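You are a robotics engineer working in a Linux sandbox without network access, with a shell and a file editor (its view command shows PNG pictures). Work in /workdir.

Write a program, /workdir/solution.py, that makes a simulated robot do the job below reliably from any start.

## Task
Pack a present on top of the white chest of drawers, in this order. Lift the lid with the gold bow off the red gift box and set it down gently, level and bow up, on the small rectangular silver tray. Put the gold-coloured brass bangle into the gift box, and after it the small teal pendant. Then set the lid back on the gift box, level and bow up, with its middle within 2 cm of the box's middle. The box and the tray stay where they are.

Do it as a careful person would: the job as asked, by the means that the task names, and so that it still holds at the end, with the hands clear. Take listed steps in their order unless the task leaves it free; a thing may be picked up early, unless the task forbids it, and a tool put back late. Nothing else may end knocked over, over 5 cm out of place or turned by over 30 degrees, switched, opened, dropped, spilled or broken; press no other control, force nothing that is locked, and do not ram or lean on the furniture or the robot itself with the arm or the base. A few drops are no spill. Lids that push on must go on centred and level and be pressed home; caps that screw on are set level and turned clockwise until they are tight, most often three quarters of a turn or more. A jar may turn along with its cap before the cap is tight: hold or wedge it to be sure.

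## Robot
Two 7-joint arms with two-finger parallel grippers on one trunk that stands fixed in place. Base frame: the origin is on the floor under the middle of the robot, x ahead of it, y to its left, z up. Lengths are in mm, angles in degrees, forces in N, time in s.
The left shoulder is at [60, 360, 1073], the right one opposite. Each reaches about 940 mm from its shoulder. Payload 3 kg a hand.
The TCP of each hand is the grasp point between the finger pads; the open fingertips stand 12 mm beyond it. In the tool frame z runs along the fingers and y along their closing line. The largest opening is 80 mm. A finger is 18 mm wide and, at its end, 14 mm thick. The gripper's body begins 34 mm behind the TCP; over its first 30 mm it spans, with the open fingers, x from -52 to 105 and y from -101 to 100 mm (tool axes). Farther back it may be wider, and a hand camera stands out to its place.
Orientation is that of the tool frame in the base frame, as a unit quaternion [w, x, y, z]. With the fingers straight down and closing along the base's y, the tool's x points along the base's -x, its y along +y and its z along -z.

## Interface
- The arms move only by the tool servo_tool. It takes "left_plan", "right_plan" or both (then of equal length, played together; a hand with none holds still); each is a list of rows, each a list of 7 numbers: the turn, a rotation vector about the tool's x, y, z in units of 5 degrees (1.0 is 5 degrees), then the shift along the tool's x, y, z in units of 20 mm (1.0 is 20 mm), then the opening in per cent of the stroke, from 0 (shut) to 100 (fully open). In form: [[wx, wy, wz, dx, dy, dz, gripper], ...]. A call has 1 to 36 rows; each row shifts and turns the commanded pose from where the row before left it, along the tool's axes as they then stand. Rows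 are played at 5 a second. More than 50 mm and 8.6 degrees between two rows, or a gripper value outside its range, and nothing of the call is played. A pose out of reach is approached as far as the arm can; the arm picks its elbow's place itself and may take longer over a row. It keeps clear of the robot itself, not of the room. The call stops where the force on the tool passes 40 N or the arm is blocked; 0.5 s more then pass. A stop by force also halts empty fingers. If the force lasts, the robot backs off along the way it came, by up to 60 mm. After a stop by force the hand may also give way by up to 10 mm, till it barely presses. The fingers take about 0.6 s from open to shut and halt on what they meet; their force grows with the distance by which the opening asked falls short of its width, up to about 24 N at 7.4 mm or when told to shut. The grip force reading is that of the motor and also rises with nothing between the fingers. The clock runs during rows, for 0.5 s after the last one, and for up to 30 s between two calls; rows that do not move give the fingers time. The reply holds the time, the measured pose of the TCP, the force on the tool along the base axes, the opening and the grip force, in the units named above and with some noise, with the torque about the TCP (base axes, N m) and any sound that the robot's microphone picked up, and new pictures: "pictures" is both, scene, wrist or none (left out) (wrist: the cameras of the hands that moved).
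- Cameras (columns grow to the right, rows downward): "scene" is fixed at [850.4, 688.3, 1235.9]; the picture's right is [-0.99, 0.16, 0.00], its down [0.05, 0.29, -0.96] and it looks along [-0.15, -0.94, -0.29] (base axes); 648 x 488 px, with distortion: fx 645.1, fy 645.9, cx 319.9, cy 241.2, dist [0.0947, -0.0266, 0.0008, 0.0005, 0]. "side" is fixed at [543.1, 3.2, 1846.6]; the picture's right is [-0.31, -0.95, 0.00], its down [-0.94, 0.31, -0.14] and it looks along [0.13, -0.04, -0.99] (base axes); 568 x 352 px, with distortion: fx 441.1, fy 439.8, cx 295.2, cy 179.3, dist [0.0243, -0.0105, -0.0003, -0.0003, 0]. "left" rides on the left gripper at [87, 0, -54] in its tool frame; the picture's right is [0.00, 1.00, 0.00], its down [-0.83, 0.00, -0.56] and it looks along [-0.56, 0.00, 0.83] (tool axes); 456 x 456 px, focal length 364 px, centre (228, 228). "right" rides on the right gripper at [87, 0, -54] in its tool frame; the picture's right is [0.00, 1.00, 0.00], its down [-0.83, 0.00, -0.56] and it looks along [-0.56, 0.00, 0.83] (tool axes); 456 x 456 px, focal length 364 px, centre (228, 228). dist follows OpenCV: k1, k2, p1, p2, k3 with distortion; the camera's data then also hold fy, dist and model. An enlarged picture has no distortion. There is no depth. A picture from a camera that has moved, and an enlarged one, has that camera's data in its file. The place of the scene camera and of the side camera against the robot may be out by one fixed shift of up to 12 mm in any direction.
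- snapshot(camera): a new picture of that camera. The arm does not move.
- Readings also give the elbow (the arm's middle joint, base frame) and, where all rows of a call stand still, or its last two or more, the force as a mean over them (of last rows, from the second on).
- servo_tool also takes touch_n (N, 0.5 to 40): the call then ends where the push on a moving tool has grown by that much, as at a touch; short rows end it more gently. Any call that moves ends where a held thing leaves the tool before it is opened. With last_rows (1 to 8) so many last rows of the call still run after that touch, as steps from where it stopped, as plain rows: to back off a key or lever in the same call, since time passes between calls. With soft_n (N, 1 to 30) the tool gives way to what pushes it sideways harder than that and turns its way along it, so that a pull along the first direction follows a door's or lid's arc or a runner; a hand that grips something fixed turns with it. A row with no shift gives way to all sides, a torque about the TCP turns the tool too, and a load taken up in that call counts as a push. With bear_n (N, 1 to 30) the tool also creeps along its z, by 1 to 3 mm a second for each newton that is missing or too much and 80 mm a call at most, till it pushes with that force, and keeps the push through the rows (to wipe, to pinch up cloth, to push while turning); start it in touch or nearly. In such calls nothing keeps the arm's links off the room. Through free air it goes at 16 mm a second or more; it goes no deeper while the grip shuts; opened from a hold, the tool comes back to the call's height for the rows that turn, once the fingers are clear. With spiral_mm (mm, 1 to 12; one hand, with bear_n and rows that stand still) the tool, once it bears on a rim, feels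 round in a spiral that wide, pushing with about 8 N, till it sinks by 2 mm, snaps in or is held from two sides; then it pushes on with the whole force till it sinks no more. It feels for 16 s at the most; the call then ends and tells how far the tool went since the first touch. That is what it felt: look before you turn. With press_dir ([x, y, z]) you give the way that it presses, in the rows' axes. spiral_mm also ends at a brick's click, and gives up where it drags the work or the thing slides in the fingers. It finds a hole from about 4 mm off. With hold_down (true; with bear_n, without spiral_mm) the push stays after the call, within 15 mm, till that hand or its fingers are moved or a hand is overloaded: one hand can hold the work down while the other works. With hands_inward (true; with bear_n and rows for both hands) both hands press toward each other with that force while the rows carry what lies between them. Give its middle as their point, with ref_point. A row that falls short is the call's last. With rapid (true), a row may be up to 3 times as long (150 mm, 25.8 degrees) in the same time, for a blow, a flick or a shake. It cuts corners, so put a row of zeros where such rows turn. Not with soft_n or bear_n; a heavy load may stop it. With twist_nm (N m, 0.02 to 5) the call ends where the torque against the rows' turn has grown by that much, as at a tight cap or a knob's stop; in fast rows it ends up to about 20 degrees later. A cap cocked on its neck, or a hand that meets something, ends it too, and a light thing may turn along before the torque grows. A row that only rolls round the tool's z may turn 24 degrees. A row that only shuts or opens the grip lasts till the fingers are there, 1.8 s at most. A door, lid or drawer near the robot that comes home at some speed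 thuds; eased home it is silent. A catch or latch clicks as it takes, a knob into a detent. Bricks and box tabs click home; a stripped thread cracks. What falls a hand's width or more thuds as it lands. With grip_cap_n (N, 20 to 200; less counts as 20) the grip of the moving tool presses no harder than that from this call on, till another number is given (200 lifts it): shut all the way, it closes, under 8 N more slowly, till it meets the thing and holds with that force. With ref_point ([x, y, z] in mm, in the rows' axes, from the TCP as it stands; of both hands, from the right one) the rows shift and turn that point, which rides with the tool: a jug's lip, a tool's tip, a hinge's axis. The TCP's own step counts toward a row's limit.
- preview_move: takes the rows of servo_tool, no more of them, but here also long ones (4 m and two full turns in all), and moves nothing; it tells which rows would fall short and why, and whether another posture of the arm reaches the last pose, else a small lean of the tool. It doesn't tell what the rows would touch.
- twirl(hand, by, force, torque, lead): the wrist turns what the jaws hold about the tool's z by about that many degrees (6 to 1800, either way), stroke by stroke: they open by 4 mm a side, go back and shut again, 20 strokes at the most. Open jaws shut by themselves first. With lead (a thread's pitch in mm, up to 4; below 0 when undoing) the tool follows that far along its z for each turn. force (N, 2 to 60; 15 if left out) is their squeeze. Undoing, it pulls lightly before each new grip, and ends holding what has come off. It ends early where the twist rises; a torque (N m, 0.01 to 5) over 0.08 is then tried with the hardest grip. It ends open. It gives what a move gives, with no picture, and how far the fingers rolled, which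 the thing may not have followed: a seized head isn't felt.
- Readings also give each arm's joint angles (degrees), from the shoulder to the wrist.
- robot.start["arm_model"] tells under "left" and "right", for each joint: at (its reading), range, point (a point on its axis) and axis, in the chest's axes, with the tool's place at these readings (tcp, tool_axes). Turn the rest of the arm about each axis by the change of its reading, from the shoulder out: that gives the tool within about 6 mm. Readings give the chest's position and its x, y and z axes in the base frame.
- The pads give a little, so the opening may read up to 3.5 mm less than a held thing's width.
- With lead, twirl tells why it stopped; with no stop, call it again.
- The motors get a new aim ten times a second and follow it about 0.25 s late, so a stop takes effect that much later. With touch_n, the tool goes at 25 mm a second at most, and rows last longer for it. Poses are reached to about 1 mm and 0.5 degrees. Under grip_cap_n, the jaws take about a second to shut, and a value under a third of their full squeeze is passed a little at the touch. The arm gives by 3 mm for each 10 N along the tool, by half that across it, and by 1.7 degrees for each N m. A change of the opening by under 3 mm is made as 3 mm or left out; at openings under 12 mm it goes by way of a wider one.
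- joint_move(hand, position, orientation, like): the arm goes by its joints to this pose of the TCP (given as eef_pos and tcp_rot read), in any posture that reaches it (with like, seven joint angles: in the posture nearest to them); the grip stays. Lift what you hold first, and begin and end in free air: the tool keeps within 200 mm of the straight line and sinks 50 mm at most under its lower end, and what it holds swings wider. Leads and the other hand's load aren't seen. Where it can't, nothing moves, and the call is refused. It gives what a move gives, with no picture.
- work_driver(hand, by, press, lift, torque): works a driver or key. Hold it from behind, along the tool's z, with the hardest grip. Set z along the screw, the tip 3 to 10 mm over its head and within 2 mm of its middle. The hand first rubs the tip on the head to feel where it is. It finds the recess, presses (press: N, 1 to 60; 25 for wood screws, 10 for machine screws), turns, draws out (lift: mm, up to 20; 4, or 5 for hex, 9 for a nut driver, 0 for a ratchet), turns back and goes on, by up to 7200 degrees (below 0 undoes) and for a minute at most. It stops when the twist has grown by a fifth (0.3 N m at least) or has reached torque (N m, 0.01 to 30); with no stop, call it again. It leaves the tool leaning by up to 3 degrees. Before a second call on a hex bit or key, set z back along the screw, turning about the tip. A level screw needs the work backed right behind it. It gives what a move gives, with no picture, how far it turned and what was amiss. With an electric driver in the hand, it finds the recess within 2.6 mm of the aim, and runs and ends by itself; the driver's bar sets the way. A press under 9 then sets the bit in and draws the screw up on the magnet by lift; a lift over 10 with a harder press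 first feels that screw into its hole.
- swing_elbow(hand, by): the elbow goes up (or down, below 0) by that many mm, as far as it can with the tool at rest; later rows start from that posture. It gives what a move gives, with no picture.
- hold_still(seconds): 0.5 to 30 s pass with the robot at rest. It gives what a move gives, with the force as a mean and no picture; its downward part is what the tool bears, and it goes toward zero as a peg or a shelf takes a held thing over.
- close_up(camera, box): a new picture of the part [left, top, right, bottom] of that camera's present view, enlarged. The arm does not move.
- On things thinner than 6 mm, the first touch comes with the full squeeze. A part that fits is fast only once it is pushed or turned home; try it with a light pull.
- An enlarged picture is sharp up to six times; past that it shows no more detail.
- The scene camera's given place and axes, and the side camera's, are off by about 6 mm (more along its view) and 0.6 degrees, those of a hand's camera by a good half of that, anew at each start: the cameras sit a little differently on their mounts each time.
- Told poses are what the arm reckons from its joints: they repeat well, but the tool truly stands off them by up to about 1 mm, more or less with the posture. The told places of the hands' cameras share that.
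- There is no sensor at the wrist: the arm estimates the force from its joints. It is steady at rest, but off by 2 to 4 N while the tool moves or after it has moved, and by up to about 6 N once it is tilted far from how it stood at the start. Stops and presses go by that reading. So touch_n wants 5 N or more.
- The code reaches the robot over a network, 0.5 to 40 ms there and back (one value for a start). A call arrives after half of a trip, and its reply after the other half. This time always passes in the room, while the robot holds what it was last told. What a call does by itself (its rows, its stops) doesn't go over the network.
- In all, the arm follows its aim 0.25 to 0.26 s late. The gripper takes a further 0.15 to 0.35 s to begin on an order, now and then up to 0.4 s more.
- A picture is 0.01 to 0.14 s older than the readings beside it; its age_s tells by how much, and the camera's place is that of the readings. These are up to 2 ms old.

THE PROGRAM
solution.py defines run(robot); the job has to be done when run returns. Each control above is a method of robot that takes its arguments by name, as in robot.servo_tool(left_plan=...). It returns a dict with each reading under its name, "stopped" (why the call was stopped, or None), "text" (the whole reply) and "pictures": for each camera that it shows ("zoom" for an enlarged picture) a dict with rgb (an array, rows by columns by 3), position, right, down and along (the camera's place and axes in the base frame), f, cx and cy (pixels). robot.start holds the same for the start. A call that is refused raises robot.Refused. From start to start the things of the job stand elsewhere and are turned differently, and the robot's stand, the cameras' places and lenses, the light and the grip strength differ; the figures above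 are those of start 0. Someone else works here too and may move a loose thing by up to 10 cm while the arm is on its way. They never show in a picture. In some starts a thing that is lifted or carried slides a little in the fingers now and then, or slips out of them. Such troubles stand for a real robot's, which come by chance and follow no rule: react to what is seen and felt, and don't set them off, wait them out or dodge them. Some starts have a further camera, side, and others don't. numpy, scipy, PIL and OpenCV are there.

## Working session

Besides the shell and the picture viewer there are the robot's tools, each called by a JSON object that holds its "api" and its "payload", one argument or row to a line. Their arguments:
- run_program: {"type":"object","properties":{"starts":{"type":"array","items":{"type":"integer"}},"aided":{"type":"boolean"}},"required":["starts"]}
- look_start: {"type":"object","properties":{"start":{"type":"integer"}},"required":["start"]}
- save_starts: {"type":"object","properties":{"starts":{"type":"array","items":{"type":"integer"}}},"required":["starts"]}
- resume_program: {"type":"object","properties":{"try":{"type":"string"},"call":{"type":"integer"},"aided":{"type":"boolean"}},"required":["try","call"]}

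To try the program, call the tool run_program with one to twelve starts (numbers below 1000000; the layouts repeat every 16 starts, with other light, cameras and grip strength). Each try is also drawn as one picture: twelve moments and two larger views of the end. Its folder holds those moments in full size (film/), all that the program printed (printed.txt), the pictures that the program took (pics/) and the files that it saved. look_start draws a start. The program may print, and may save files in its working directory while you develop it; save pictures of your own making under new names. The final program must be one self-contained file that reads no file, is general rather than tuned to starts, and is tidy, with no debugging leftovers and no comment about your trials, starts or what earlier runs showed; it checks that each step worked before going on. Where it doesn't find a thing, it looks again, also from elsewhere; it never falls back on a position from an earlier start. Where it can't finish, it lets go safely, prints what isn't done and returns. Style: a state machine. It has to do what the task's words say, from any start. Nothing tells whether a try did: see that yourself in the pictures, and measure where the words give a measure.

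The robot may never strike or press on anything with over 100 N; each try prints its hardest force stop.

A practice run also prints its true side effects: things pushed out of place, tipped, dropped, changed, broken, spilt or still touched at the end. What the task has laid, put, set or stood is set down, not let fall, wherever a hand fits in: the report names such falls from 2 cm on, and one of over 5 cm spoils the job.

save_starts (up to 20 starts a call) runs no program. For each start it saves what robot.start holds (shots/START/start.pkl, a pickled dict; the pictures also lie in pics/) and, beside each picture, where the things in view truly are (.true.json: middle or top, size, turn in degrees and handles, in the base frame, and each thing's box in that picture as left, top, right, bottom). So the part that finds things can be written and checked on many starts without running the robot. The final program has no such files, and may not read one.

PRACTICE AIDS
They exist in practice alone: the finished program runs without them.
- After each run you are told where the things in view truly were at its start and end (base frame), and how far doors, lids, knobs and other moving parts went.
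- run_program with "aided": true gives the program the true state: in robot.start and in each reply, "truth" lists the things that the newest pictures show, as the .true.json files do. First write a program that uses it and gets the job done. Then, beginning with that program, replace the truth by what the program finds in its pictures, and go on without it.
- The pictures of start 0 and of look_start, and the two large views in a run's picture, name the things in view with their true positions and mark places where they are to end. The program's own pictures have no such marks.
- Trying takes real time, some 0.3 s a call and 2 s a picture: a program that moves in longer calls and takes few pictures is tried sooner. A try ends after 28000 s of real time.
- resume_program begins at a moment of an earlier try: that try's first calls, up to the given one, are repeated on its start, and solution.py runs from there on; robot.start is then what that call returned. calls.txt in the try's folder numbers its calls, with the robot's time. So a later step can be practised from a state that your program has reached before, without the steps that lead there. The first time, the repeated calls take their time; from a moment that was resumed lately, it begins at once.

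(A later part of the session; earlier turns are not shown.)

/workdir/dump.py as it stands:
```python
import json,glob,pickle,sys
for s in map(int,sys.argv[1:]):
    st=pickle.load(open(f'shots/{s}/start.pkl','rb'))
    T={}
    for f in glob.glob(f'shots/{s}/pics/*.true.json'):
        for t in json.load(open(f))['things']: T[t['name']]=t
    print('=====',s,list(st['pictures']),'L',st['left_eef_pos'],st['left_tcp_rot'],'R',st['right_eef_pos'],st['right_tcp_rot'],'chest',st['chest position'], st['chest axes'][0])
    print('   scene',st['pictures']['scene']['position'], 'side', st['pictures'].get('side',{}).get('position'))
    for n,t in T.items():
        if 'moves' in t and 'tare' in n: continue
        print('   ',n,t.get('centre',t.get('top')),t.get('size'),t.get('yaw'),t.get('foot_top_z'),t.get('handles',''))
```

```bash
cd /workdir; python3 dump.py 8 9 10 11 12 13 14 15
```

```text
===== 8 ['scene', 'right', 'left', 'side'] L [566.6, 169.8, 1153.6] [-0.001, 0.001, 1.0, 0.0] R [596.0, -359.2, 1104.4] [0.0, 0.0, 1.0, 0.001] chest [-0.0, -0.0, 1073.0] [1.0, -0.0004, 0.0]
   scene [ 855.4 -797.9 1248.9] side [ 493.9 -173.7 1758.5]
    box lid [906.0, -75.0, 892.0] [89.0, 89.0, 52.0] 180.0 [866.0, 918.0] 
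    silver tray [773.0, 36.0, 864.0] [118.0, 78.0] 113.0 None 
    brass bangle [699.0, -156.0, 868.0] [68.0, 68.0, 16.0] -147.0 [860.0, 876.0] 
    gift box [906.0, -75.0, 876.0] [81.0, 81.0, 32.0] 180.0 [860.0, 892.0] 
    teal resin pendant [595.0, -45.0, 863.0] [26.0, 34.0, 6.0] 125.0 [860.0, 865.0] 
    rubber stamp [777.0, -300.0, 899.0] [62.0, 32.0, 78.0] -90.0 [860.0, 938.0] 
    ink pad [827.0, -420.0, 868.0] [110.0, 144.0, 16.0] -90.0 [860.0, 876.0] 
    kitchen scale [720.0, 280.0, 869.0] [170.0, 220.0, 18.0] -90.0 [860.0, 878.0] 
    pencil [933.0, -424.0, 949.0] [172.0, 8.0, 8.0] -29.0 [863.0, 1035.0] 
    silver display tray [773.0, 36.0, 864.0] [130.0, 90.0, 9.0] 113.0 [860.0, 869.0] 
    pen [959.0, -468.0, 935.0] [142.0, 12.0, 10.0] 91.0 [863.0, 1006.0] 
    bottom left small parts cabinet drawer [965.0, 95.0, 1160.0] None None None [[882.0, 95.0, 1176.0]]
    bottom right small parts cabinet drawer [965.0, -196.0, 1160.0] None None None [[882.0, -196.0, 1176.0]]
    marker pen [962.0, -423.0, 931.0] [135.0, 20.0, 18.0] 17.0 [864.0, 999.0] 
===== 9 ['scene', 'right', 'left', 'side'] L [530.1, 224.9, 1209.7] [0.0, 0.001, 1.0, 0.0] R [609.0, -192.9, 1160.9] [0.0, 0.0, 1.0, 0.0] chest [-0.2, -0.1, 1072.8] [1.0, -0.0004, 0.0]
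   scene [ 406.3  711.5 1190.3] side [ 458.7   74.8 1770.6]
    box lid [749.0, 31.0, 892.0] [89.0, 89.0, 52.0] 180.0 [866.0, 918.0] 
    silver tray [664.0, 163.0, 864.0] [118.0, 78.0] 8.0 None 
    brass bangle [931.0, -103.0, 868.0] [68.0, 68.0, 16.0] -39.0 [860.0, 876.0] 
    gift box [749.0, 31.0, 876.0] [81.0, 81.0, 32.0] 180.0 [860.0, 892.0] 
    teal resin pendant [616.0, 40.0, 863.0] [26.0, 34.0, 6.0] 103.0 [860.0, 865.0] 
    rubber stamp [620.0, -194.0, 899.0] [62.0, 32.0, 78.0] -90.0 [860.0, 938.0] 
    bottom right small parts cabinet drawer [915.0, -146.0, 1160.0] None None None [[832.0, -146.0, 1176.0]]
    ink pad [670.0, -314.0, 868.0] [110.0, 144.0, 16.0] -90.0 [860.0, 876.0] 
    middle right small parts cabinet drawer [915.0, -146.0, 1257.0] None None None [[832.0, -146.0, 1274.0]]
    bottom third small parts cabinet drawer [915.0, -49.0, 1160.0] None None None [[832.0, -49.0, 1176.0]]
    middle third small parts cabinet drawer [915.0, -49.0, 1257.0] None None None [[832.0, -49.0, 1274.0]]
    silver display tray [664.0, 163.0, 864.0] [130.0, 90.0, 9.0] 8.0 [860.0, 869.0] 
    kitchen scale [670.0, 330.0, 869.0] [170.0, 220.0, 18.0] -90.0 [860.0, 878.0] 
    pencil [883.0, -374.0, 949.0] [172.0, 8.0, 8.0] -29.0 [863.0, 1035.0] 
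    bottom second small parts cabinet drawer [915.0, 48.0, 1160.0] None None None [[832.0, 48.0, 1176.0]]
===== 10 ['scene', 'right', 'left', 'side'] L [519.1, 231.6, 1135.8] [0.0, 0.0, 1.0, 0.0] R [586.8, -260.8, 1182.4] [0.0, 0.001, 1.0, 0.0] chest [-0.1, -0.1, 1073.0] [1.0, -0.0004, 0.0]
   scene [ 189.7 -668.8 1198.9] side [ 744.6 -324.2 1773.3]
    box lid [868.0, -75.0, 892.0] [89.0, 89.0, 52.0] 180.0 [866.0, 918.0] 
    silver tray [798.0, 132.0, 864.0] [118.0, 78.0] 179.0 None 
    brass bangle [634.0, -285.0, 868.0] [68.0, 68.0, 16.0] 151.0 [860.0, 876.0] 
    gift box [868.0, -75.0, 876.0] [81.0, 81.0, 32.0] 180.0 [860.0, 892.0] 
    teal resin pendant [694.0, 39.0, 863.0] [26.0, 34.0, 6.0] 146.0 [860.0, 865.0] 
    rubber stamp [739.0, -300.0, 899.0] [62.0, 32.0, 78.0] -90.0 [860.0, 938.0] 
    kitchen scale [720.0, 280.0, 869.0] [170.0, 220.0, 18.0] -90.0 [860.0, 878.0] 
    bottom right small parts cabinet drawer [965.0, -196.0, 1160.0] None None None [[882.0, -196.0, 1176.0]]
    middle right small parts cabinet drawer [965.0, -196.0, 1257.0] None None None [[882.0, -196.0, 1274.0]]
    ink pad [789.0, -420.0, 868.0] [110.0, 144.0, 16.0] -90.0 [860.0, 876.0] 
    silver display tray [798.0, 132.0, 864.0] [130.0, 90.0, 9.0] 179.0 [860.0, 869.0] 
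    bottom third small parts cabinet drawer [965.0, -99.0, 1160.0] None None None [[882.0, -99.0, 1176.0]]
    middle third small parts cabinet drawer [965.0, -99.0, 1257.0] None None None [[882.0, -99.0, 1274.0]]
    top right small parts cabinet drawer [965.0, -196.0, 1354.0] None None None [[882.0, -196.0, 1371.0]]
    pencil [933.0, -424.0, 949.0] [172.0, 8.0, 8.0] -29.0 [863.0, 1035.0] 
===== 11 ['scene', 'right', 'left', 'side'] L [608.8, 177.0, 1185.2] [0.001, 0.001, 1.0, -0.001] R [647.5, -236.1, 1188.8] [0.0, 0.001, 1.0, 0.0] chest [0.0, -0.1, 1073.0] [1.0, -0.0004, 0.0]
   scene [ 274.9  528.3 1205. ] side [ 657.6 -101.2 1793.3]
    box lid [799.0, -23.0, 892.0] [89.0, 89.0, 52.0] 180.0 [866.0, 918.0] 
    silver tray [873.0, 98.0, 864.0] [118.0, 78.0] -171.0 None 
    brass bangle [890.0, -223.0, 868.0] [68.0, 68.0, 16.0] 72.0 [860.0, 876.0] 
    gift box [799.0, -23.0, 876.0] [81.0, 81.0, 32.0] 180.0 [860.0, 892.0] 
    teal resin pendant [662.0, 37.0, 863.0] [26.0, 34.0, 6.0] 101.0 [860.0, 865.0] 
    rubber stamp [670.0, -248.0, 899.0] [62.0, 32.0, 78.0] -90.0 [860.0, 938.0] 
    bottom right small parts cabinet drawer [965.0, -196.0, 1160.0] None None None [[882.0, -196.0, 1176.0]]
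    middle right small parts cabinet drawer [965.0, -196.0, 1257.0] None None None [[882.0, -196.0, 1274.0]]
    bottom third small parts cabinet drawer [965.0, -99.0, 1160.0] None None None [[882.0, -99.0, 1176.0]]
    kitchen scale [720.0, 280.0, 869.0] [170.0, 220.0, 18.0] -90.0 [860.0, 878.0] 
    middle third small parts cabinet drawer [965.0, -99.0, 1257.0] None None None [[882.0, -99.0, 1274.0]]
    ink pad [720.0, -368.0, 868.0] [110.0, 144.0, 16.0] -90.0 [860.0, 876.0] 
    top right small parts cabinet drawer [965.0, -196.0, 1354.0] None None None [[882.0, -196.0, 1371.0]]
    bottom left small parts cabinet drawer [965.0, 95.0, 1160.0] None None None [[882.0, 95.0, 1176.0]]
    middle left small parts cabinet drawer [965.0, 95.0, 1257.0] None None None [[882.0, 95.0, 1274.0]]
===== 12 ['scene', 'right', 'left', 'side'] L [517.2, 149.0, 1117.2] [0.0, 0.001, 1.0, 0.0] R [588.1, -235.1, 1162.8] [0.0, 0.0, 1.0, -0.001] chest [-0.1, -0.1, 1073.0] [1.0, -0.0004, 0.0]
   scene [  171.3 -1063.3  1209.6] side [ 454.4  142.4 1818.1]
    box lid [820.0, -25.0, 892.0] [89.0, 89.0, 52.0] 180.0 [866.0, 918.0] 
    silver tray [730.0, 165.0, 864.0] [118.0, 78.0] 177.0 None 
    brass bangle [588.0, -105.0, 868.0] [68.0, 68.0, 16.0] -130.0 [860.0, 876.0] 
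    gift box [820.0, -25.0, 876.0] [81.0, 81.0, 32.0] 180.0 [860.0, 892.0] 
    teal resin pendant [940.0, -170.0, 863.0] [26.0, 34.0, 6.0] 34.0 [860.0, 865.0] 
    rubber stamp [691.0, -250.0, 899.0] [62.0, 32.0, 78.0] -90.0 [860.0, 938.0] 
    silver display tray [730.0, 165.0, 864.0] [130.0, 90.0, 9.0] 177.0 [860.0, 869.0] 
    bottom right small parts cabinet drawer [915.0, -146.0, 1160.0] None None None [[832.0, -146.0, 1176.0]]
    kitchen scale [670.0, 330.0, 869.0] [170.0, 220.0, 18.0] -90.0 [860.0, 878.0] 
    middle right small parts cabinet drawer [915.0, -146.0, 1257.0] None None None [[832.0, -146.0, 1274.0]]
    ink pad [741.0, -370.0, 868.0] [110.0, 144.0, 16.0] -90.0 [860.0, 876.0] 
    bottom third small parts cabinet drawer [915.0, -49.0, 1160.0] None None None [[832.0, -49.0, 1176.0]]
    pencil [883.0, -374.0, 949.0] [172.0, 8.0, 8.0] -29.0 [863.0, 1035.0] 
    middle third small parts cabinet drawer [915.0, -49.0, 1257.0] None None None [[832.0, -49.0, 1274.0]]
    top right small parts cabinet drawer [915.0, -146.0, 1354.0] None None None [[832.0, -146.0, 1371.0]]
===== 13 ['scene', 'right', 'left', 'side'] L [630.6, 286.3, 1204.2] [0.0, 0.0, 1.0, 0.0] R [483.8, -205.3, 1189.8] [0.0, 0.0, 1.0, 0.0] chest [-0.0, -0.1, 1073.1] [1.0, -0.0004, 0.0]
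   scene [ 221.9 -520.3 1337.8] side [ 775.   156.1 1773.9]
    box lid [792.0, -25.0, 892.0] [89.0, 89.0, 52.0] 180.0 [866.0, 918.0] 
    silver tray [674.0, 54.0, 864.0] [118.0, 78.0] 82.0 None 
    brass bangle [752.0, -139.0, 868.0] [68.0, 68.0, 16.0] 161.0 [860.0, 876.0] 
    gift box [792.0, -25.0, 876.0] [81.0, 81.0, 32.0] 180.0 [860.0, 892.0] 
    teal resin pendant [615.0, -93.0, 863.0] [26.0, 34.0, 6.0] 138.0 [860.0, 865.0] 
    kitchen scale [670.0, 330.0, 869.0] [170.0, 220.0, 18.0] -90.0 [860.0, 878.0] 
    rubber stamp [663.0, -250.0, 899.0] [62.0, 32.0, 78.0] -90.0 [860.0, 938.0] 
    bottom second small parts cabinet drawer [915.0, 48.0, 1160.0] None None None [[832.0, 48.0, 1176.0]]
    middle second small parts cabinet drawer [915.0, 48.0, 1257.0] None None None [[832.0, 48.0, 1274.0]]
    top second small parts cabinet drawer [915.0, 48.0, 1354.0] None None None [[832.0, 48.0, 1371.0]]
    silver display tray [674.0, 54.0, 864.0] [130.0, 90.0, 9.0] 82.0 [860.0, 869.0] 
    ink pad [713.0, -370.0, 868.0] [110.0, 144.0, 16.0] -90.0 [860.0, 876.0] 
    bottom right small parts cabinet drawer [915.0, -146.0, 1160.0] None None None [[832.0, -146.0, 1176.0]]
    middle right small parts cabinet drawer [915.0, -146.0, 1257.0] None None None [[832.0, -146.0, 1274.0]]
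    bottom third small parts cabinet drawer [915.0, -49.0, 1160.0] None None None [[832.0, -49.0, 1176.0]]
===== 14 ['scene', 'right', 'left', 'side'] L [622.1, 318.9, 1179.3] [0.0, 0.001, 1.0, 0.0] R [614.1, -169.7, 1202.0] [0.0, 0.0, 1.0, 0.0] chest [0.2, -0.1, 1073.1] [1.0, -0.0004, 0.0]
   scene [ 877.4  728.1 1339. ] side [ 947.1   38.1 1739.4]
    box lid [849.0, 13.0, 892.0] [89.0, 89.0, 52.0] 180.0 [866.0, 918.0] 
    silver tray [756.0, 163.0, 864.0] [118.0, 78.0] 90.0 None 
    brass bangle [872.0, 118.0, 868.0] [68.0, 68.0, 16.0] 1.0 [860.0, 876.0] 
    gift box [849.0, 13.0, 876.0] [81.0, 81.0, 32.0] 180.0 [860.0, 892.0] 
    teal resin pendant [701.0, -43.0, 863.0] [26.0, 34.0, 6.0] 17.0 [860.0, 865.0] 
    rubber stamp [720.0, -212.0, 899.0] [62.0, 32.0, 78.0] -90.0 [860.0, 938.0] 
    kitchen scale [770.0, 330.0, 869.0] [170.0, 220.0, 18.0] -90.0 [860.0, 878.0] 
    silver display tray [756.0, 163.0, 864.0] [130.0, 90.0, 9.0] 90.0 [860.0, 869.0] 
    ink pad [770.0, -332.0, 868.0] [110.0, 144.0, 16.0] -90.0 [860.0, 876.0] 
    bottom right small parts cabinet drawer [1015.0, -146.0, 1160.0] None None None [[932.0, -146.0, 1176.0]]
    middle right small parts cabinet drawer [1015.0, -146.0, 1257.0] None None None [[932.0, -146.0, 1274.0]]
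    bottom third small parts cabinet drawer [1015.0, -49.0, 1160.0] None None None [[932.0, -49.0, 1176.0]]
    middle third small parts cabinet drawer [1015.0, -49.0, 1257.0] None None None [[932.0, -49.0, 1274.0]]
    top right small parts cabinet drawer [1015.0, -146.0, 1354.0] None None None [[932.0, -146.0, 1371.0]]
    bottom left small parts cabinet drawer [1015.0, 145.0, 1160.0] None None None [[932.0, 145.0, 1176.0]]
===== 15 ['scene', 'right', 'left', 'side'] L [522.6, 128.9, 1162.1] [0.0, 0.001, 1.0, 0.0] R [513.5, -253.8, 1133.1] [0.001, 0.001, 1.0, 0.0] chest [0.0, -0.1, 1072.9] [1.0, -0.0004, 0.0]
   scene [ 461.8  644.9 1175.8] side [ 696.8 -233.1 1848. ]
    box lid [848.0, -75.0, 892.0] [89.0, 89.0, 52.0] 180.0 [866.0, 918.0] 
    silver tray [644.0, 58.0, 864.0] [118.0, 78.0] 56.0 None 
    brass bangle [954.0, -328.0, 868.0] [68.0, 68.0, 16.0] 112.0 [860.0, 876.0] 
    gift box [848.0, -75.0, 876.0] [81.0, 81.0, 32.0] 180.0 [860.0, 892.0] 
    teal resin pendant [631.0, -100.0, 863.0] [26.0, 34.0, 6.0] 10.0 [860.0, 865.0] 
    rubber stamp [719.0, -300.0, 899.0] [62.0, 32.0, 78.0] -90.0 [860.0, 938.0] 
    silver display tray [644.0, 58.0, 864.0] [130.0, 90.0, 9.0] 56.0 [860.0, 869.0] 
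    kitchen scale [720.0, 280.0, 869.0] [170.0, 220.0, 18.0] -90.0 [860.0, 878.0] 
    ink pad [769.0, -420.0, 868.0] [110.0, 144.0, 16.0] -90.0 [860.0, 876.0] 
    bottom left small parts cabinet drawer [965.0, 95.0, 1160.0] None None None [[882.0, 95.0, 1176.0]]
```

```bash
cd /workdir; mkdir -p v; cat > mont.py <<'E'
import cv2,numpy as np,sys
def mont(ims,cols,w=None,h=None,labels=None):
    w=w or max(i.shape[1] for i in ims); h=h or max(i.shape[0] for i in ims)
    rows=(len(ims)+cols-1)//cols
    M=np.zeros((rows*h,cols*w,3),np.uint8)
    for k,i in enumerate(ims):
        s=min(w/i.shape[1],h/i.shape[0])
        if s!=1: i=cv2.resize(i,(int(i.shape[1]*s),int(i.shape[0]*s)),interpolation=cv2.INTER_AREA if s<1 else cv2.INTER_CUBIC)
        i=i.copy()
        if labels: cv2.putText(i,str(labels[k]),(4,16),0,0.5,(0,255,255),1)
        y,x=k//cols*h,k%cols*w
        M[y:y+i.shape[0],x:x+i.shape[1]]=i
    return M
if __name__=='__main__':
    out,cols=sys.argv[1],int(sys.argv[2]); fs=sys.argv[3:]
    cv2.imwrite(out,mont([cv2.imread(f) for f in fs],cols,labels=[f.replace('/pics','').replace('.png','')[-26:] for f in fs]))
E
python3 mont.py v/a.png 3 shots/{0,1,2,3,4,5}/pics/000_scene.png
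python3 mont.py v/b.png 3 shots/{6,7,8,9,10,11}/pics/000_scene.png
python3 mont.py v/c.png 3 shots/{0,1,2,3,4,5,6,7,8,9,10,11}/pics/000_side.png
python3 mont.py v/d.png 4 shots/{0,1,2,3,4,5}/pics/000_{right,left}.png
```

```text
(no output)
```

View /workdir/v/a.png

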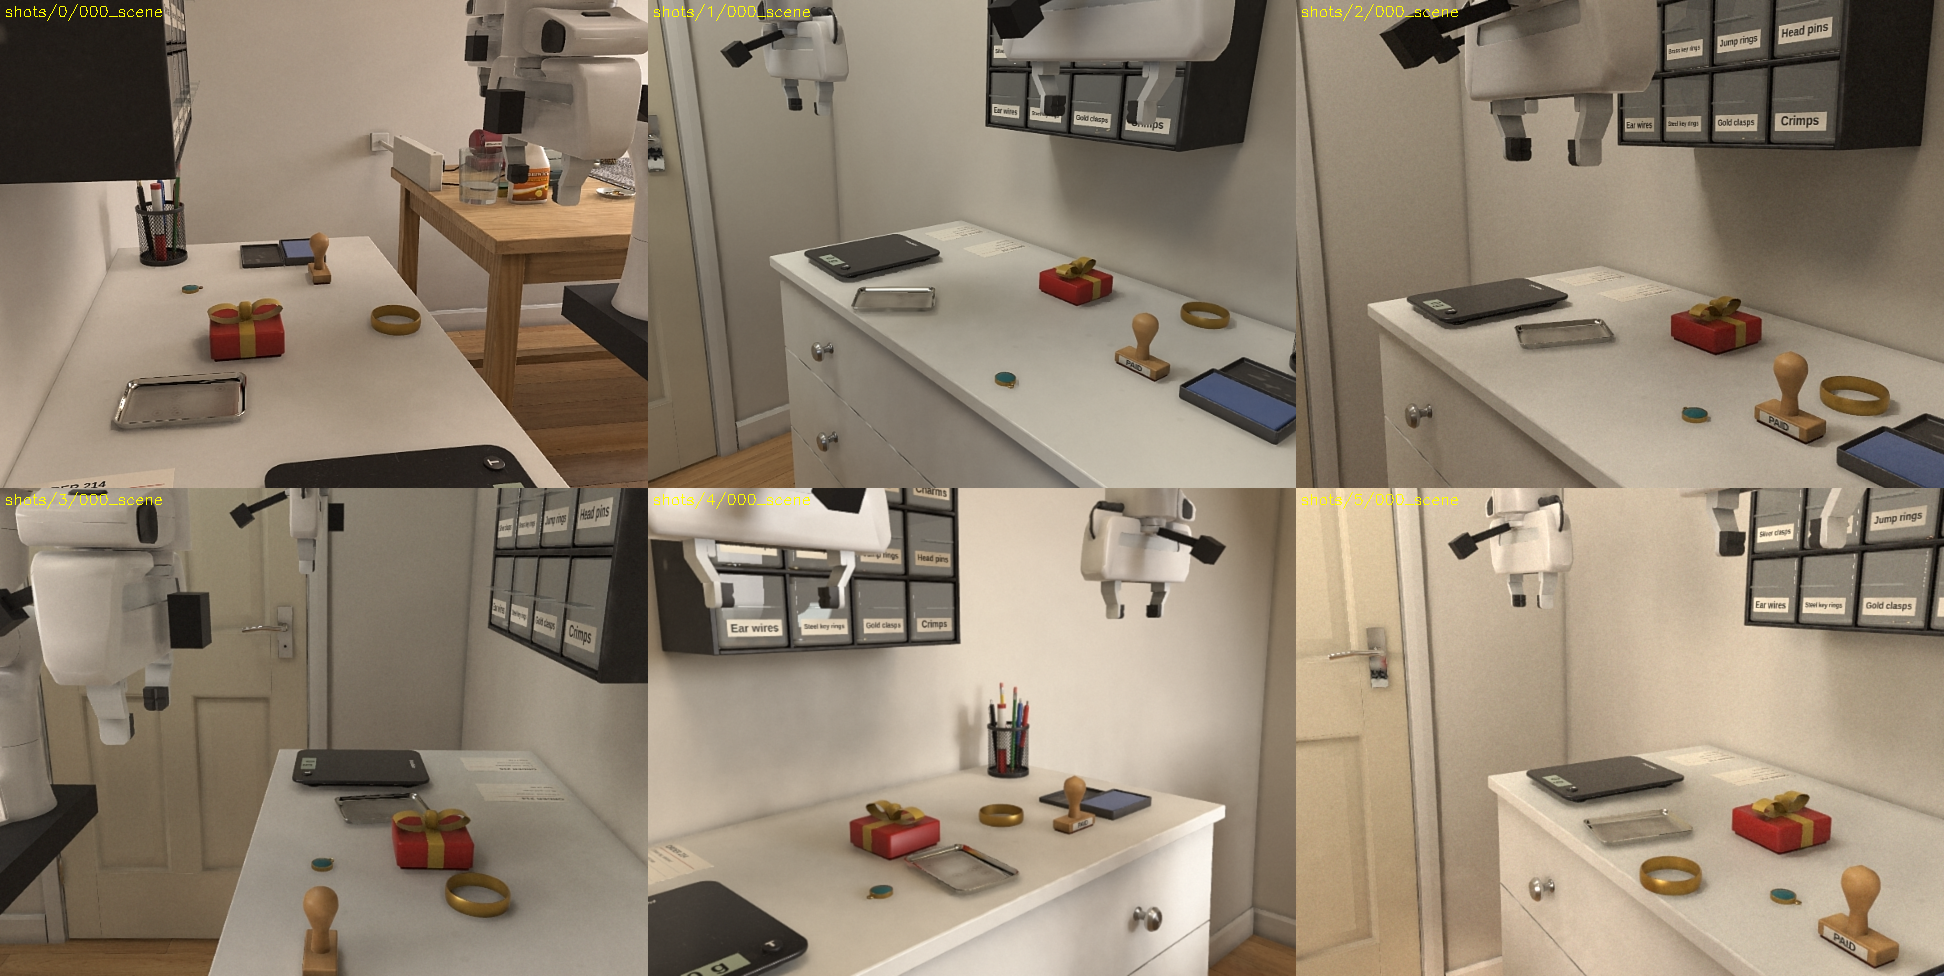

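View /workdir/v/c.png

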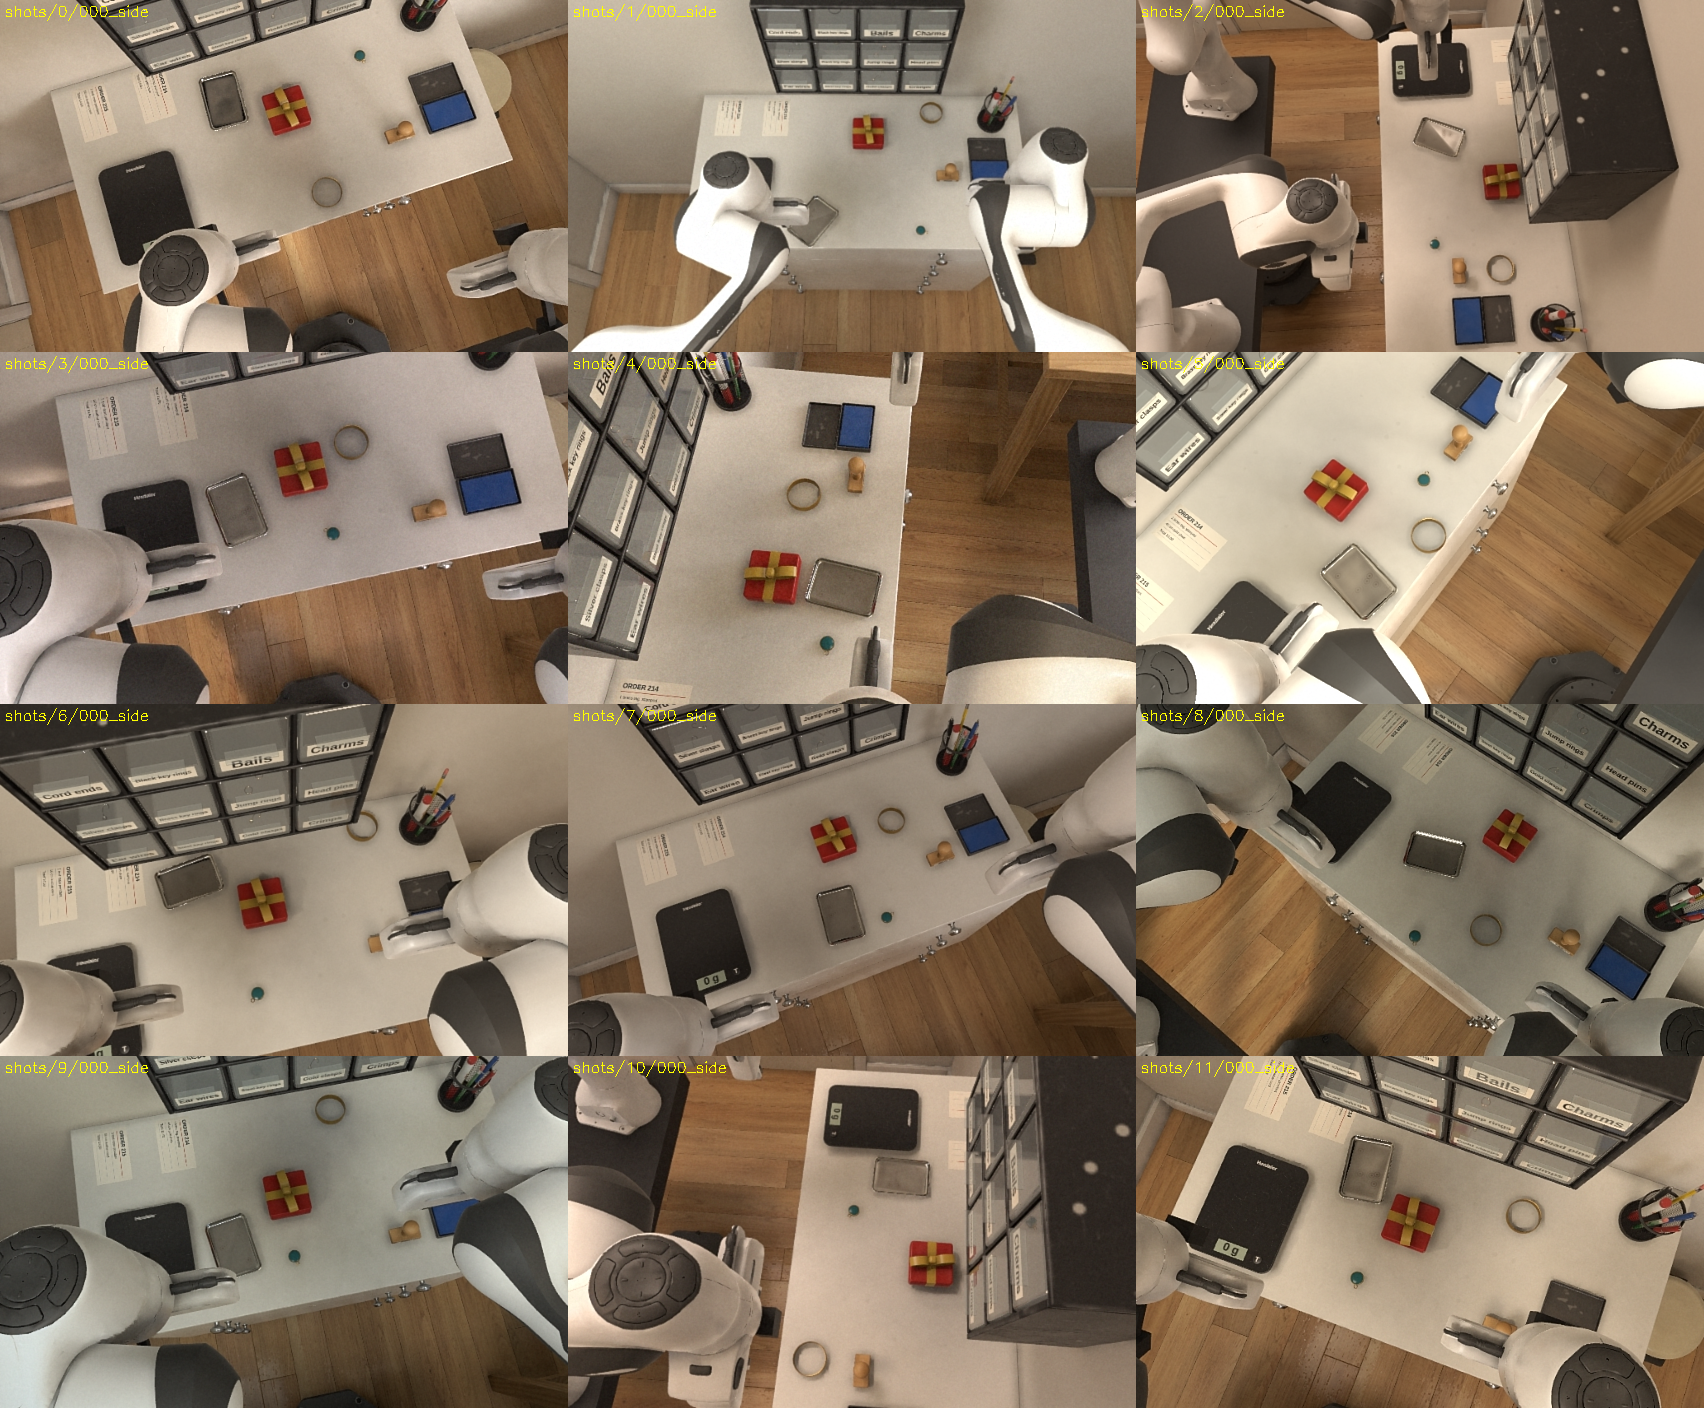

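View /workdir/v/d.png

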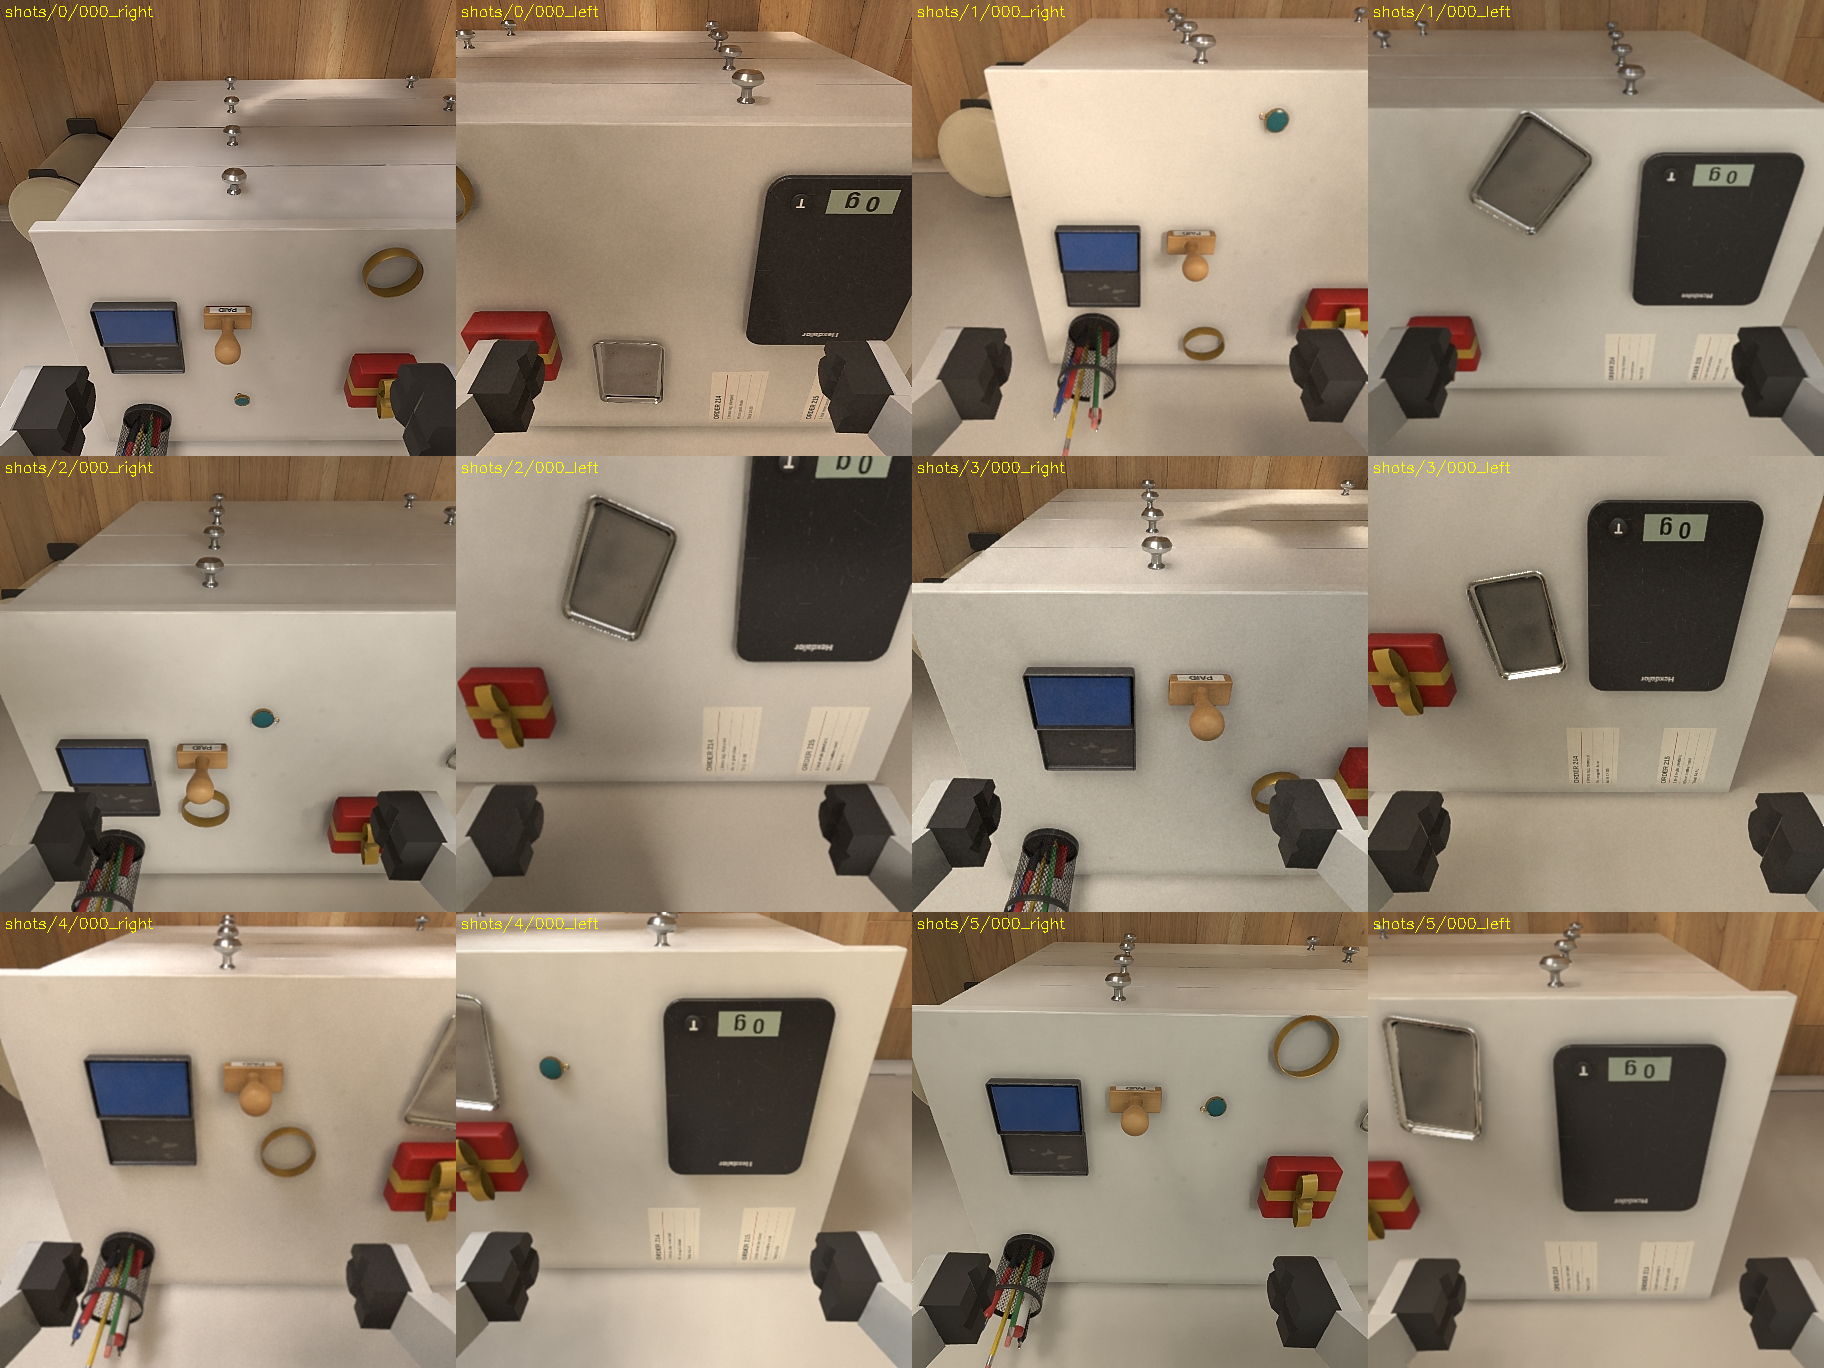

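```bash
cd /workdir; cat > lib0.py <<'E'
import numpy as np, cv2, pickle
from scipy.spatial.transform import Rotation as Rot
def q2R(q): return Rot.from_quat([q[1],q[2],q[3],q[0]]).as_matrix()
def R2q(R):
    q=Rot.from_matrix(R).as_quat(); return [float(q[3]),float(q[0]),float(q[1]),float(q[2])]
DOWN=np.diag([-1.,1,-1])
def Rz(a): return Rot.from_euler('z',a,degrees=True).as_matrix()
def Ry(a): return Rot.from_euler('y',a,degrees=True).as_matrix()
def ori(head,tilt,spin): return Rz(head)@Ry(-tilt)@Rz(spin)@DOWN
class B:
    def __init__(s,robot):
        s.r=robot; s.last=robot.start; s.g={'left':100,'right':100}; s.n=0; s.log=[]
    def pose(s,h): return np.array(s.last[h+'_eef_pos'],float),q2R(s.last[h+'_tcp_rot'])
    def rows(s,p0,R0,p1,R1,g,step=40,turn=8):
        rv=Rot.from_matrix(R0.T@R1).as_rotvec(degrees=True)
        n=int(max(1,np.ceil(np.linalg.norm(p1-p0)/step),np.ceil(np.linalg.norm(rv)/turn)))
        out=[];R=R0
        for i in range(n):
            out.append([*(rv/n/5),*(R.T@(p1-p0)/n/20),g])
            R=R@Rot.from_rotvec(rv/n,degrees=True).as_matrix()
        return [[float(x) for x in r] for r in out]
    def go(s,h,p,R=None,g=None,step=40,turn=8,**kw):
        p0,R0=s.pose(h); R=R0 if R is None else R; p=np.array(p,float)
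        if g is not None: s.g[h]=g
        rows=s.rows(p0,R0,p,R,s.g[h],step,turn)
        for i in range(0,len(rows),36):
            s.last=s.r.servo_tool(**{h+'_plan':rows[i:i+36]},**kw)
            if s.last['stopped']: break
        s.show(h,p,R)
    def show(s,h,p=None,R=None):
        p1,R1=s.pose(h); L=s.last
        print(h,'t',L['time_s'],'at',p1,'' if p is None else ('err',(p1-p).round(1).tolist(),Rot.from_matrix(R1@R.T).as_rotvec(degrees=True).round(1).tolist()),'F',L[h+'_ft_force'],'op',L[h+'_opening'],L[h+'_grasp_force'],'q',L[h+'_joint angles'],'stop',L['stopped'])
    def grip(s,h,g,n=1,**kw):
        s.g[h]=g; s.last=s.r.servo_tool(**{h+'_plan':[[0,0,0,0,0,0,g]]*n},**kw); s.show(h)
    def snap(s,c):
        r=s.r.snapshot(camera=c); return r['pictures'][c]
    def zoom(s,c,box):
        r=s.r.close_up(camera=c,box=[int(b) for b in box]); return r['pictures']['zoom']
    def zoom_at(s,c,P,half_mm,pic=None):
        pic=pic or s.snap(c); d=np.array(P)-pic['position']; z=d@pic['along']
        u=pic['cx']+pic['f']*(d@pic['right'])/z; v=pic['cy']+pic['f']*(d@pic['down'])/z; h=pic['f']*half_mm/z
        H,W=pic['rgb'].shape[:2]
        return s.zoom(c,[max(0,u-h),max(0,v-h),min(W,u+h),min(H,v+h)])
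E
cat > solution.py <<'E'
exec(open('/workdir/lib0.py').read())
def run(robot):
    b=B(robot)
    print([x for x in dir(robot) if not x.startswith('_')])
    box=np.array([799,-73,895.])
    z=b.zoom_at('scene',box,60); print({k:(v if k!='rgb' else v.shape) for k,v in z.items()})
    b.zoom_at('side',box,60)
    b.zoom_at('scene',[834,-181,868],50)
    b.zoom_at('scene',[668,-106,863],40)
    b.go('right',[600,-330,1100],ori(0,0,0))
    b.go('right',[600,-330,1100],ori(0,0,-90))
    print(b.last['text'])
    b.go('right',[650,-250,1000],ori(0,0,-179))
    b.go('right',[680,-150,980],ori(0,0,-179))
    b.zoom_at('scene',[680,-150,1080],170)
    b.go('right',[790,-73,980],ori(0,35,-179))
    b.zoom_at('scene',[760,-73,1040],170)
    b.zoom_at('right',box,60)
    b.snap('scene')
    b.snap('side')
E
cp solution.py probe1.py; cat lib0.py > solution.py; tail -n +2 probe1.py >> solution.py
```

```text
(no output)
```

{"api": "run_program", "payload": {
  "starts": [3]
}}

```text
start 3: the program crashed; ended at 11 s after 19 calls; force stops 0; side effects: none; picture: runs/002_start3/film.png
truly, at the start (base frame, mm): box lid middle [799.0, -73.0, 892.0], turned -180.0 degrees; silver tray top [749.0, 65.0, 864.0], turned -170.0 degrees; brass bangle middle [834.0, -181.0, 868.0], turned -166.0 degrees; gift box middle [799.0, -73.0, 876.0], turned -180.0 degrees; teal resin pendant middle [668.0, -106.0, 863.0], turned -39.0 degrees; rubber stamp middle [670.0, -298.0, 899.0], turned -90.0 degrees; ink pad middle [720.0, -418.0, 868.0], turned -90.0 degrees; kitchen scale tare button middle [634.0, 175.0, 879.0], slid to -0.0 (shut 0.0, open 2.0); bottom left small parts cabinet drawer middle [965.0, 45.0, 1160.0], slid to 0.0 (shut 0.0, open 125.0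); middle left small parts cabinet drawer middle [965.0, 45.0, 1257.0], slid to 0.0 (shut 0.0, open 125.0); kitchen scale middle [720.0, 230.0, 869.0], turned -90.0 degrees; silver display tray middle [749.0, 65.0, 864.0], turned -170.0 degrees; bottom second small parts cabinet drawer middle [965.0, -51.0, 1160.0], slid to 0.0 (shut 0.0, open 125.0); middle second small parts cabinet drawer middle [965.0, -51.0, 1257.0], slid to 0.0 (shut 0.0, open 125.0); pencil middle [933.0, -474.0, 949.0], turned -29.0 degrees; bottom right small parts cabinet drawer middle [965.0, -246.0, 1160.0], slid to 0.0 (shut 0.0, open 125.0)
truly, at the end (base frame, mm): box lid middle [799.0, -73.0, 892.0], turned -180.0 degrees; silver tray top [749.0, 65.0, 864.0], turned -170.0 degrees; brass bangle middle [834.0, -181.0, 868.0], turned -166.0 degrees; gift box middle [799.0, -73.0, 876.0], turned -180.0 degrees; teal resin pendant middle [668.0, -106.0, 863.0], turned -39.0 degrees; rubber stamp middle [670.0, -298.0, 899.0], turned -90.0 degrees; ink pad middle [720.0, -418.0, 868.0], turned -90.0 degrees; kitchen scale tare button middle [634.0, 175.0, 879.0], slid to -0.0 (shut 0.0, open 2.0); bottom left small parts cabinet drawer middle [965.0, 45.0, 1160.0], slid to 0.0 (shut 0.0, open 125.0); middle left small parts cabinet drawer middle [965.0, 45.0, 1257.0], slid to 0.0 (shut 0.0, open 125.0); kitchen scale middle [720.0, 230.0, 869.0], turned -90.0 degrees; bottom right small parts cabinet drawer middle [965.0, -246.0, 1160.0], slid to 0.0 (shut 0.0, open 125.0); top chest drawer middle [741.0, -100.0, 730.0], slid to 0.0 (shut 0.0, open 373.0); pencil middle [933.0, -474.0, 949.0], turned -29.0 degrees; silver display tray middle [749.0, 65.0, 864.0], turned -170.0 degrees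; bottom third small parts cabinet drawer middle [965.0, -148.0, 1160.0], slid to 0.0 (shut 0.0, open 125.0)
truly, parts that move: kitchen scale tare button slides from 0 (shut) to 2 (open) mm: -0 at the start, -0 to -0 on the way, -0 at the end; bottom left small parts cabinet drawer slides from 0 (shut) to 125 (open) mm: 0 at the start, 0 to 0 on the way, 0 at the end; middle left small parts cabinet drawer slides from 0 (shut) to 125 (open) mm: 0 at the start, 0 to 0 on the way, 0 at the end; bottom second small parts cabinet drawer slides from 0 (shut) to 125 (open) mm: 0 at the start, 0 to 0 on the way, 0 at the end; middle second small parts cabinet drawer slides from 0 (shut) to 125 (open) mm: 0 at the start, 0 to 0 on the way, 0 at the end; bottom right small parts cabinet drawer slides from 0 (shut) to 125 (open) mm: 0 at the start, 0 to 0 on the way, 0 at the end; top chest drawer slides from 0 (shut) to 373 (open) mm: 0 at the start, 0 to 0 on the way, 0 at the end; bottom third small parts cabinet drawer slides from 0 (shut) to 125 (open) mm: 0 at the start, 0 to 0 on the way, 0 at the end
t [ 600.3 -329.4 1100. ] ('err', [0.3, 0.6, 0.0], [-0.1, 0.1, 0.0]) F [-1.4, -1.4, -0.6] op 80.0 0.1 q [1.8, -2.2, 1.4, 116.8, 0.0, 65.5, 3.2] stop None
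right t 4.1 at [ 599.9 -330.3 1100.1] ('err', [-0.1, -0.3, 0.1], [-0.2, -0.0, -0.2]) F [-1.4, -0.5, -3.1] op 80.0 0.0 q [0.3, -2.4, 2.9, 117.0, 0.0, 65.5, 93.3] stop None
time_s: 4.1
left_eef_pos: [638.0, 154.3, 1205.8]
left_tcp_rot: [0.0, 0.0, 1.0, 0.0]
left_ft_force: [0.0, 0.4, 0.4]
left_torque: [-0.06, 0.05, -0.07]
left_opening: 80.0
left_grasp_force: 0.0
left_joint angles: [13.9, 9.8, 6.4, 86.1, -1.1, 84.1, 20.3]
left_elbow: [189.1, 319.0, 1370.1]
right_eef_pos: [599.9, -330.3, 1100.1]
right_tcp_rot: [0.001, 0.708, 0.706, -0.001]
right_ft_force: [-1.4, -0.5, -3.1]
right_torque: [-0.01, 0.0, -0.03]
right_opening: 80.0
right_grasp_force: 0.0
right_joint angles: [0.3, -2.4, 2.9, 117.0, 0.0, 65.5, 93.3]
right_elbow: [129.0, -356.1, 1391.9]
right joints allow a turn about the tool's z of: [20.0, -300.0]
chest position: [-0.0, 0.0, 1073.1]
chest axes: [[1.0, 0.0, 0.0], [0.0, 1.0, 0.0], [0.0, 0.0, 1.0]]
right t 9.1 at [ 636.4 -271.7 1028.5] ('err', [-13.6, -21.7, 28.5], [0.2, -0.1, 24.4]) F [-1.3, 0.7, -2.0] op 80.0 0.0 q [-107.0, -91.3, 69.1, 108.0, 84.9, 110.3, 119.0] stop None
right t 9.8 at [ 636.1 -270.8 1027.7] ('err', [-43.9, -120.8, 47.7], [0.1, -0.1, 24.5]) F [-1.3, -1.6, -2.7] op 80.0 0.1 q [-110.0, -98.6, 64.3, 107.9, 90.8, 117.1, 118.8] stop None
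right t 10.6 at [ 635.9 -270.9 1027.9] ('err', [-154.1, -197.9, 47.9], [-7.3, 34.5, 23.8]) F [-1.4, -1.5, -2.6] op 80.0 0.1 q [-110.0, -98.6, 64.3, 107.9, 90.8, 117.2, 118.8] stop None
Traceback (most recent call last):
  File "solution.py", line 60, in run
    b.zoom_at('right',box,60)
    ~~~~~~~~~^^^^^^^^^^^^^^^^
  File "solution.py", line 43, in zoom_at
    return s.zoom(c,[max(0,u-h),max(0,v-h),min(W,u+h),min(H,v+h)])
           ~~~~~~^^^^^^^^^^^^^^^^^^^^^^^^^^^^^^^^^^^^^^^^^^^^^^^^^
  File "solution.py", line 38, in zoom
    r=s.r.close_up(camera=c,box=[int(b) for b in box]); return r['pictures']['zoom']
Refused: -16 is not a number from 0 to 456
```

```bash
cd /workdir; ls runs/002_start3 runs/002_start3/pics; head -c 1500 runs/002_start3/printed.txt; cat runs/002_start3/calls.txt | cut -c1-150; python3 mont.py v/a.png 2 $(ls runs/002_start3/pics/*zoom*.png | head -4)
```

```text
runs/002_start3:
calls.txt
film
film.png
pics
printed.txt
solution.py

runs/002_start3/pics:
000_left.json
000_left.png
000_right.json
000_right.png
000_scene.json
000_scene.png
000_side.json
000_side.png
001_scene.json
001_scene.png
002_zoom.json
002_zoom.png
003_side.json
003_side.png
004_zoom.json
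004_zoom.png
005_scene.json
005_scene.png
006_zoom.json
006_zoom.png
007_scene.json
007_scene.png
008_zoom.json
008_zoom.png
014_scene.json
014_scene.png
015_zoom.json
015_zoom.png
017_scene.json
017_scene.png
018_zoom.json
018_zoom.png
019_right.json
019_right.png
['Refused', 'start']
{'position': array([ 686. , -819.4, 1228.2]), 'right': array([0.9997, 0.0255, 0.    ]), 'down': array([ 0.0068, -0.2673, -0.9636]), 'along': array([-0.0246,  0.9633, -0.2674]), 'f': 3299.0, 'cx': -210.1, 'cy': -252.7, 'age_s': 0.084, 'rgb': (488, 648, 3)}
right t 1.1 at [ 600.3 -329.4 1100. ] ('err', [0.3, 0.6, 0.0], [-0.1, 0.1, 0.0]) F [-1.4, -1.4, -0.6] op 80.0 0.1 q [1.8, -2.2, 1.4, 116.8, 0.0, 65.5, 3.2] stop None
right t 4.1 at [ 599.9 -330.3 1100.1] ('err', [-0.1, -0.3, 0.1], [-0.2, -0.0, -0.2]) F [-1.4, -0.5, -3.1] op 80.0 0.0 q [0.3, -2.4, 2.9, 117.0, 0.0, 65.5, 93.3] stop None
time_s: 4.1
left_eef_pos: [638.0, 154.3, 1205.8]
left_tcp_rot: [0.0, 0.0, 1.0, 0.0]
left_ft_force: [0.0, 0.4, 0.4]
left_torque: [-0.06, 0.05, -0.07]
left_opening: 80.0
left_grasp_force: 0.0
left_joint angles: [13.9, 9.8, 6.4, 86.1, -1.1, 84.1, 20.3]
left_elbow: [189.1, 319.0, 1370.1]
right_eef_pos: [599.9, -330.3, 1100.1]
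right_tcp_rot: [0.001, 0.708, 0.706, -0.001]
right_ft_force: [-1.4, -0.5, -3.1]
right_torque: [-0.01, 0.0, -0.03]
right_opening: 80.0
right_grasp_force: 0.0
right_joint angles: [0.3, -2.4, 2.9, 117.0, 0.0, 65.5, 93.3]
right_elbow: [129.0, -356.1, 1391.9]
right joints allow a turn about the tool's z of: [20.0, -300.0]
chest position: [-0.0, 0.0, 1073.1]
chest axes: [[1.0, 0.0, 0.0], [0.0, 1.0, 0.0], [0.0, 0.0, 1.0]]
right t 9.1 at [ 636.4 -271.7 1028.5] ('err', [-13.6, -21.7, 28.5], [0.2, -0.1, 24.4]) F [-1.3, 0.7, -2.0] op 80.0 0.0 q [-107.0, -91.3, 69.1, 1 0.0 s snapshot
2 0.1 s close_up
3 0.1 s snapshot
4 0.1 s close_up
5 0.1 s snapshot
6 0.2 s close_up
7 0.2 s snapshot
8 0.2 s close_up
9 1.1 s servo_tool
10 4.1 s servo_tool
11 9.1 s servo_tool
12 9.8 s servo_tool
13 9.8 s snapshot
14 9.8 s close_up
15 10.6 s servo_tool
16 10.6 s snapshot
17 10.6 s close_up
18 10.7 s snapshot
```

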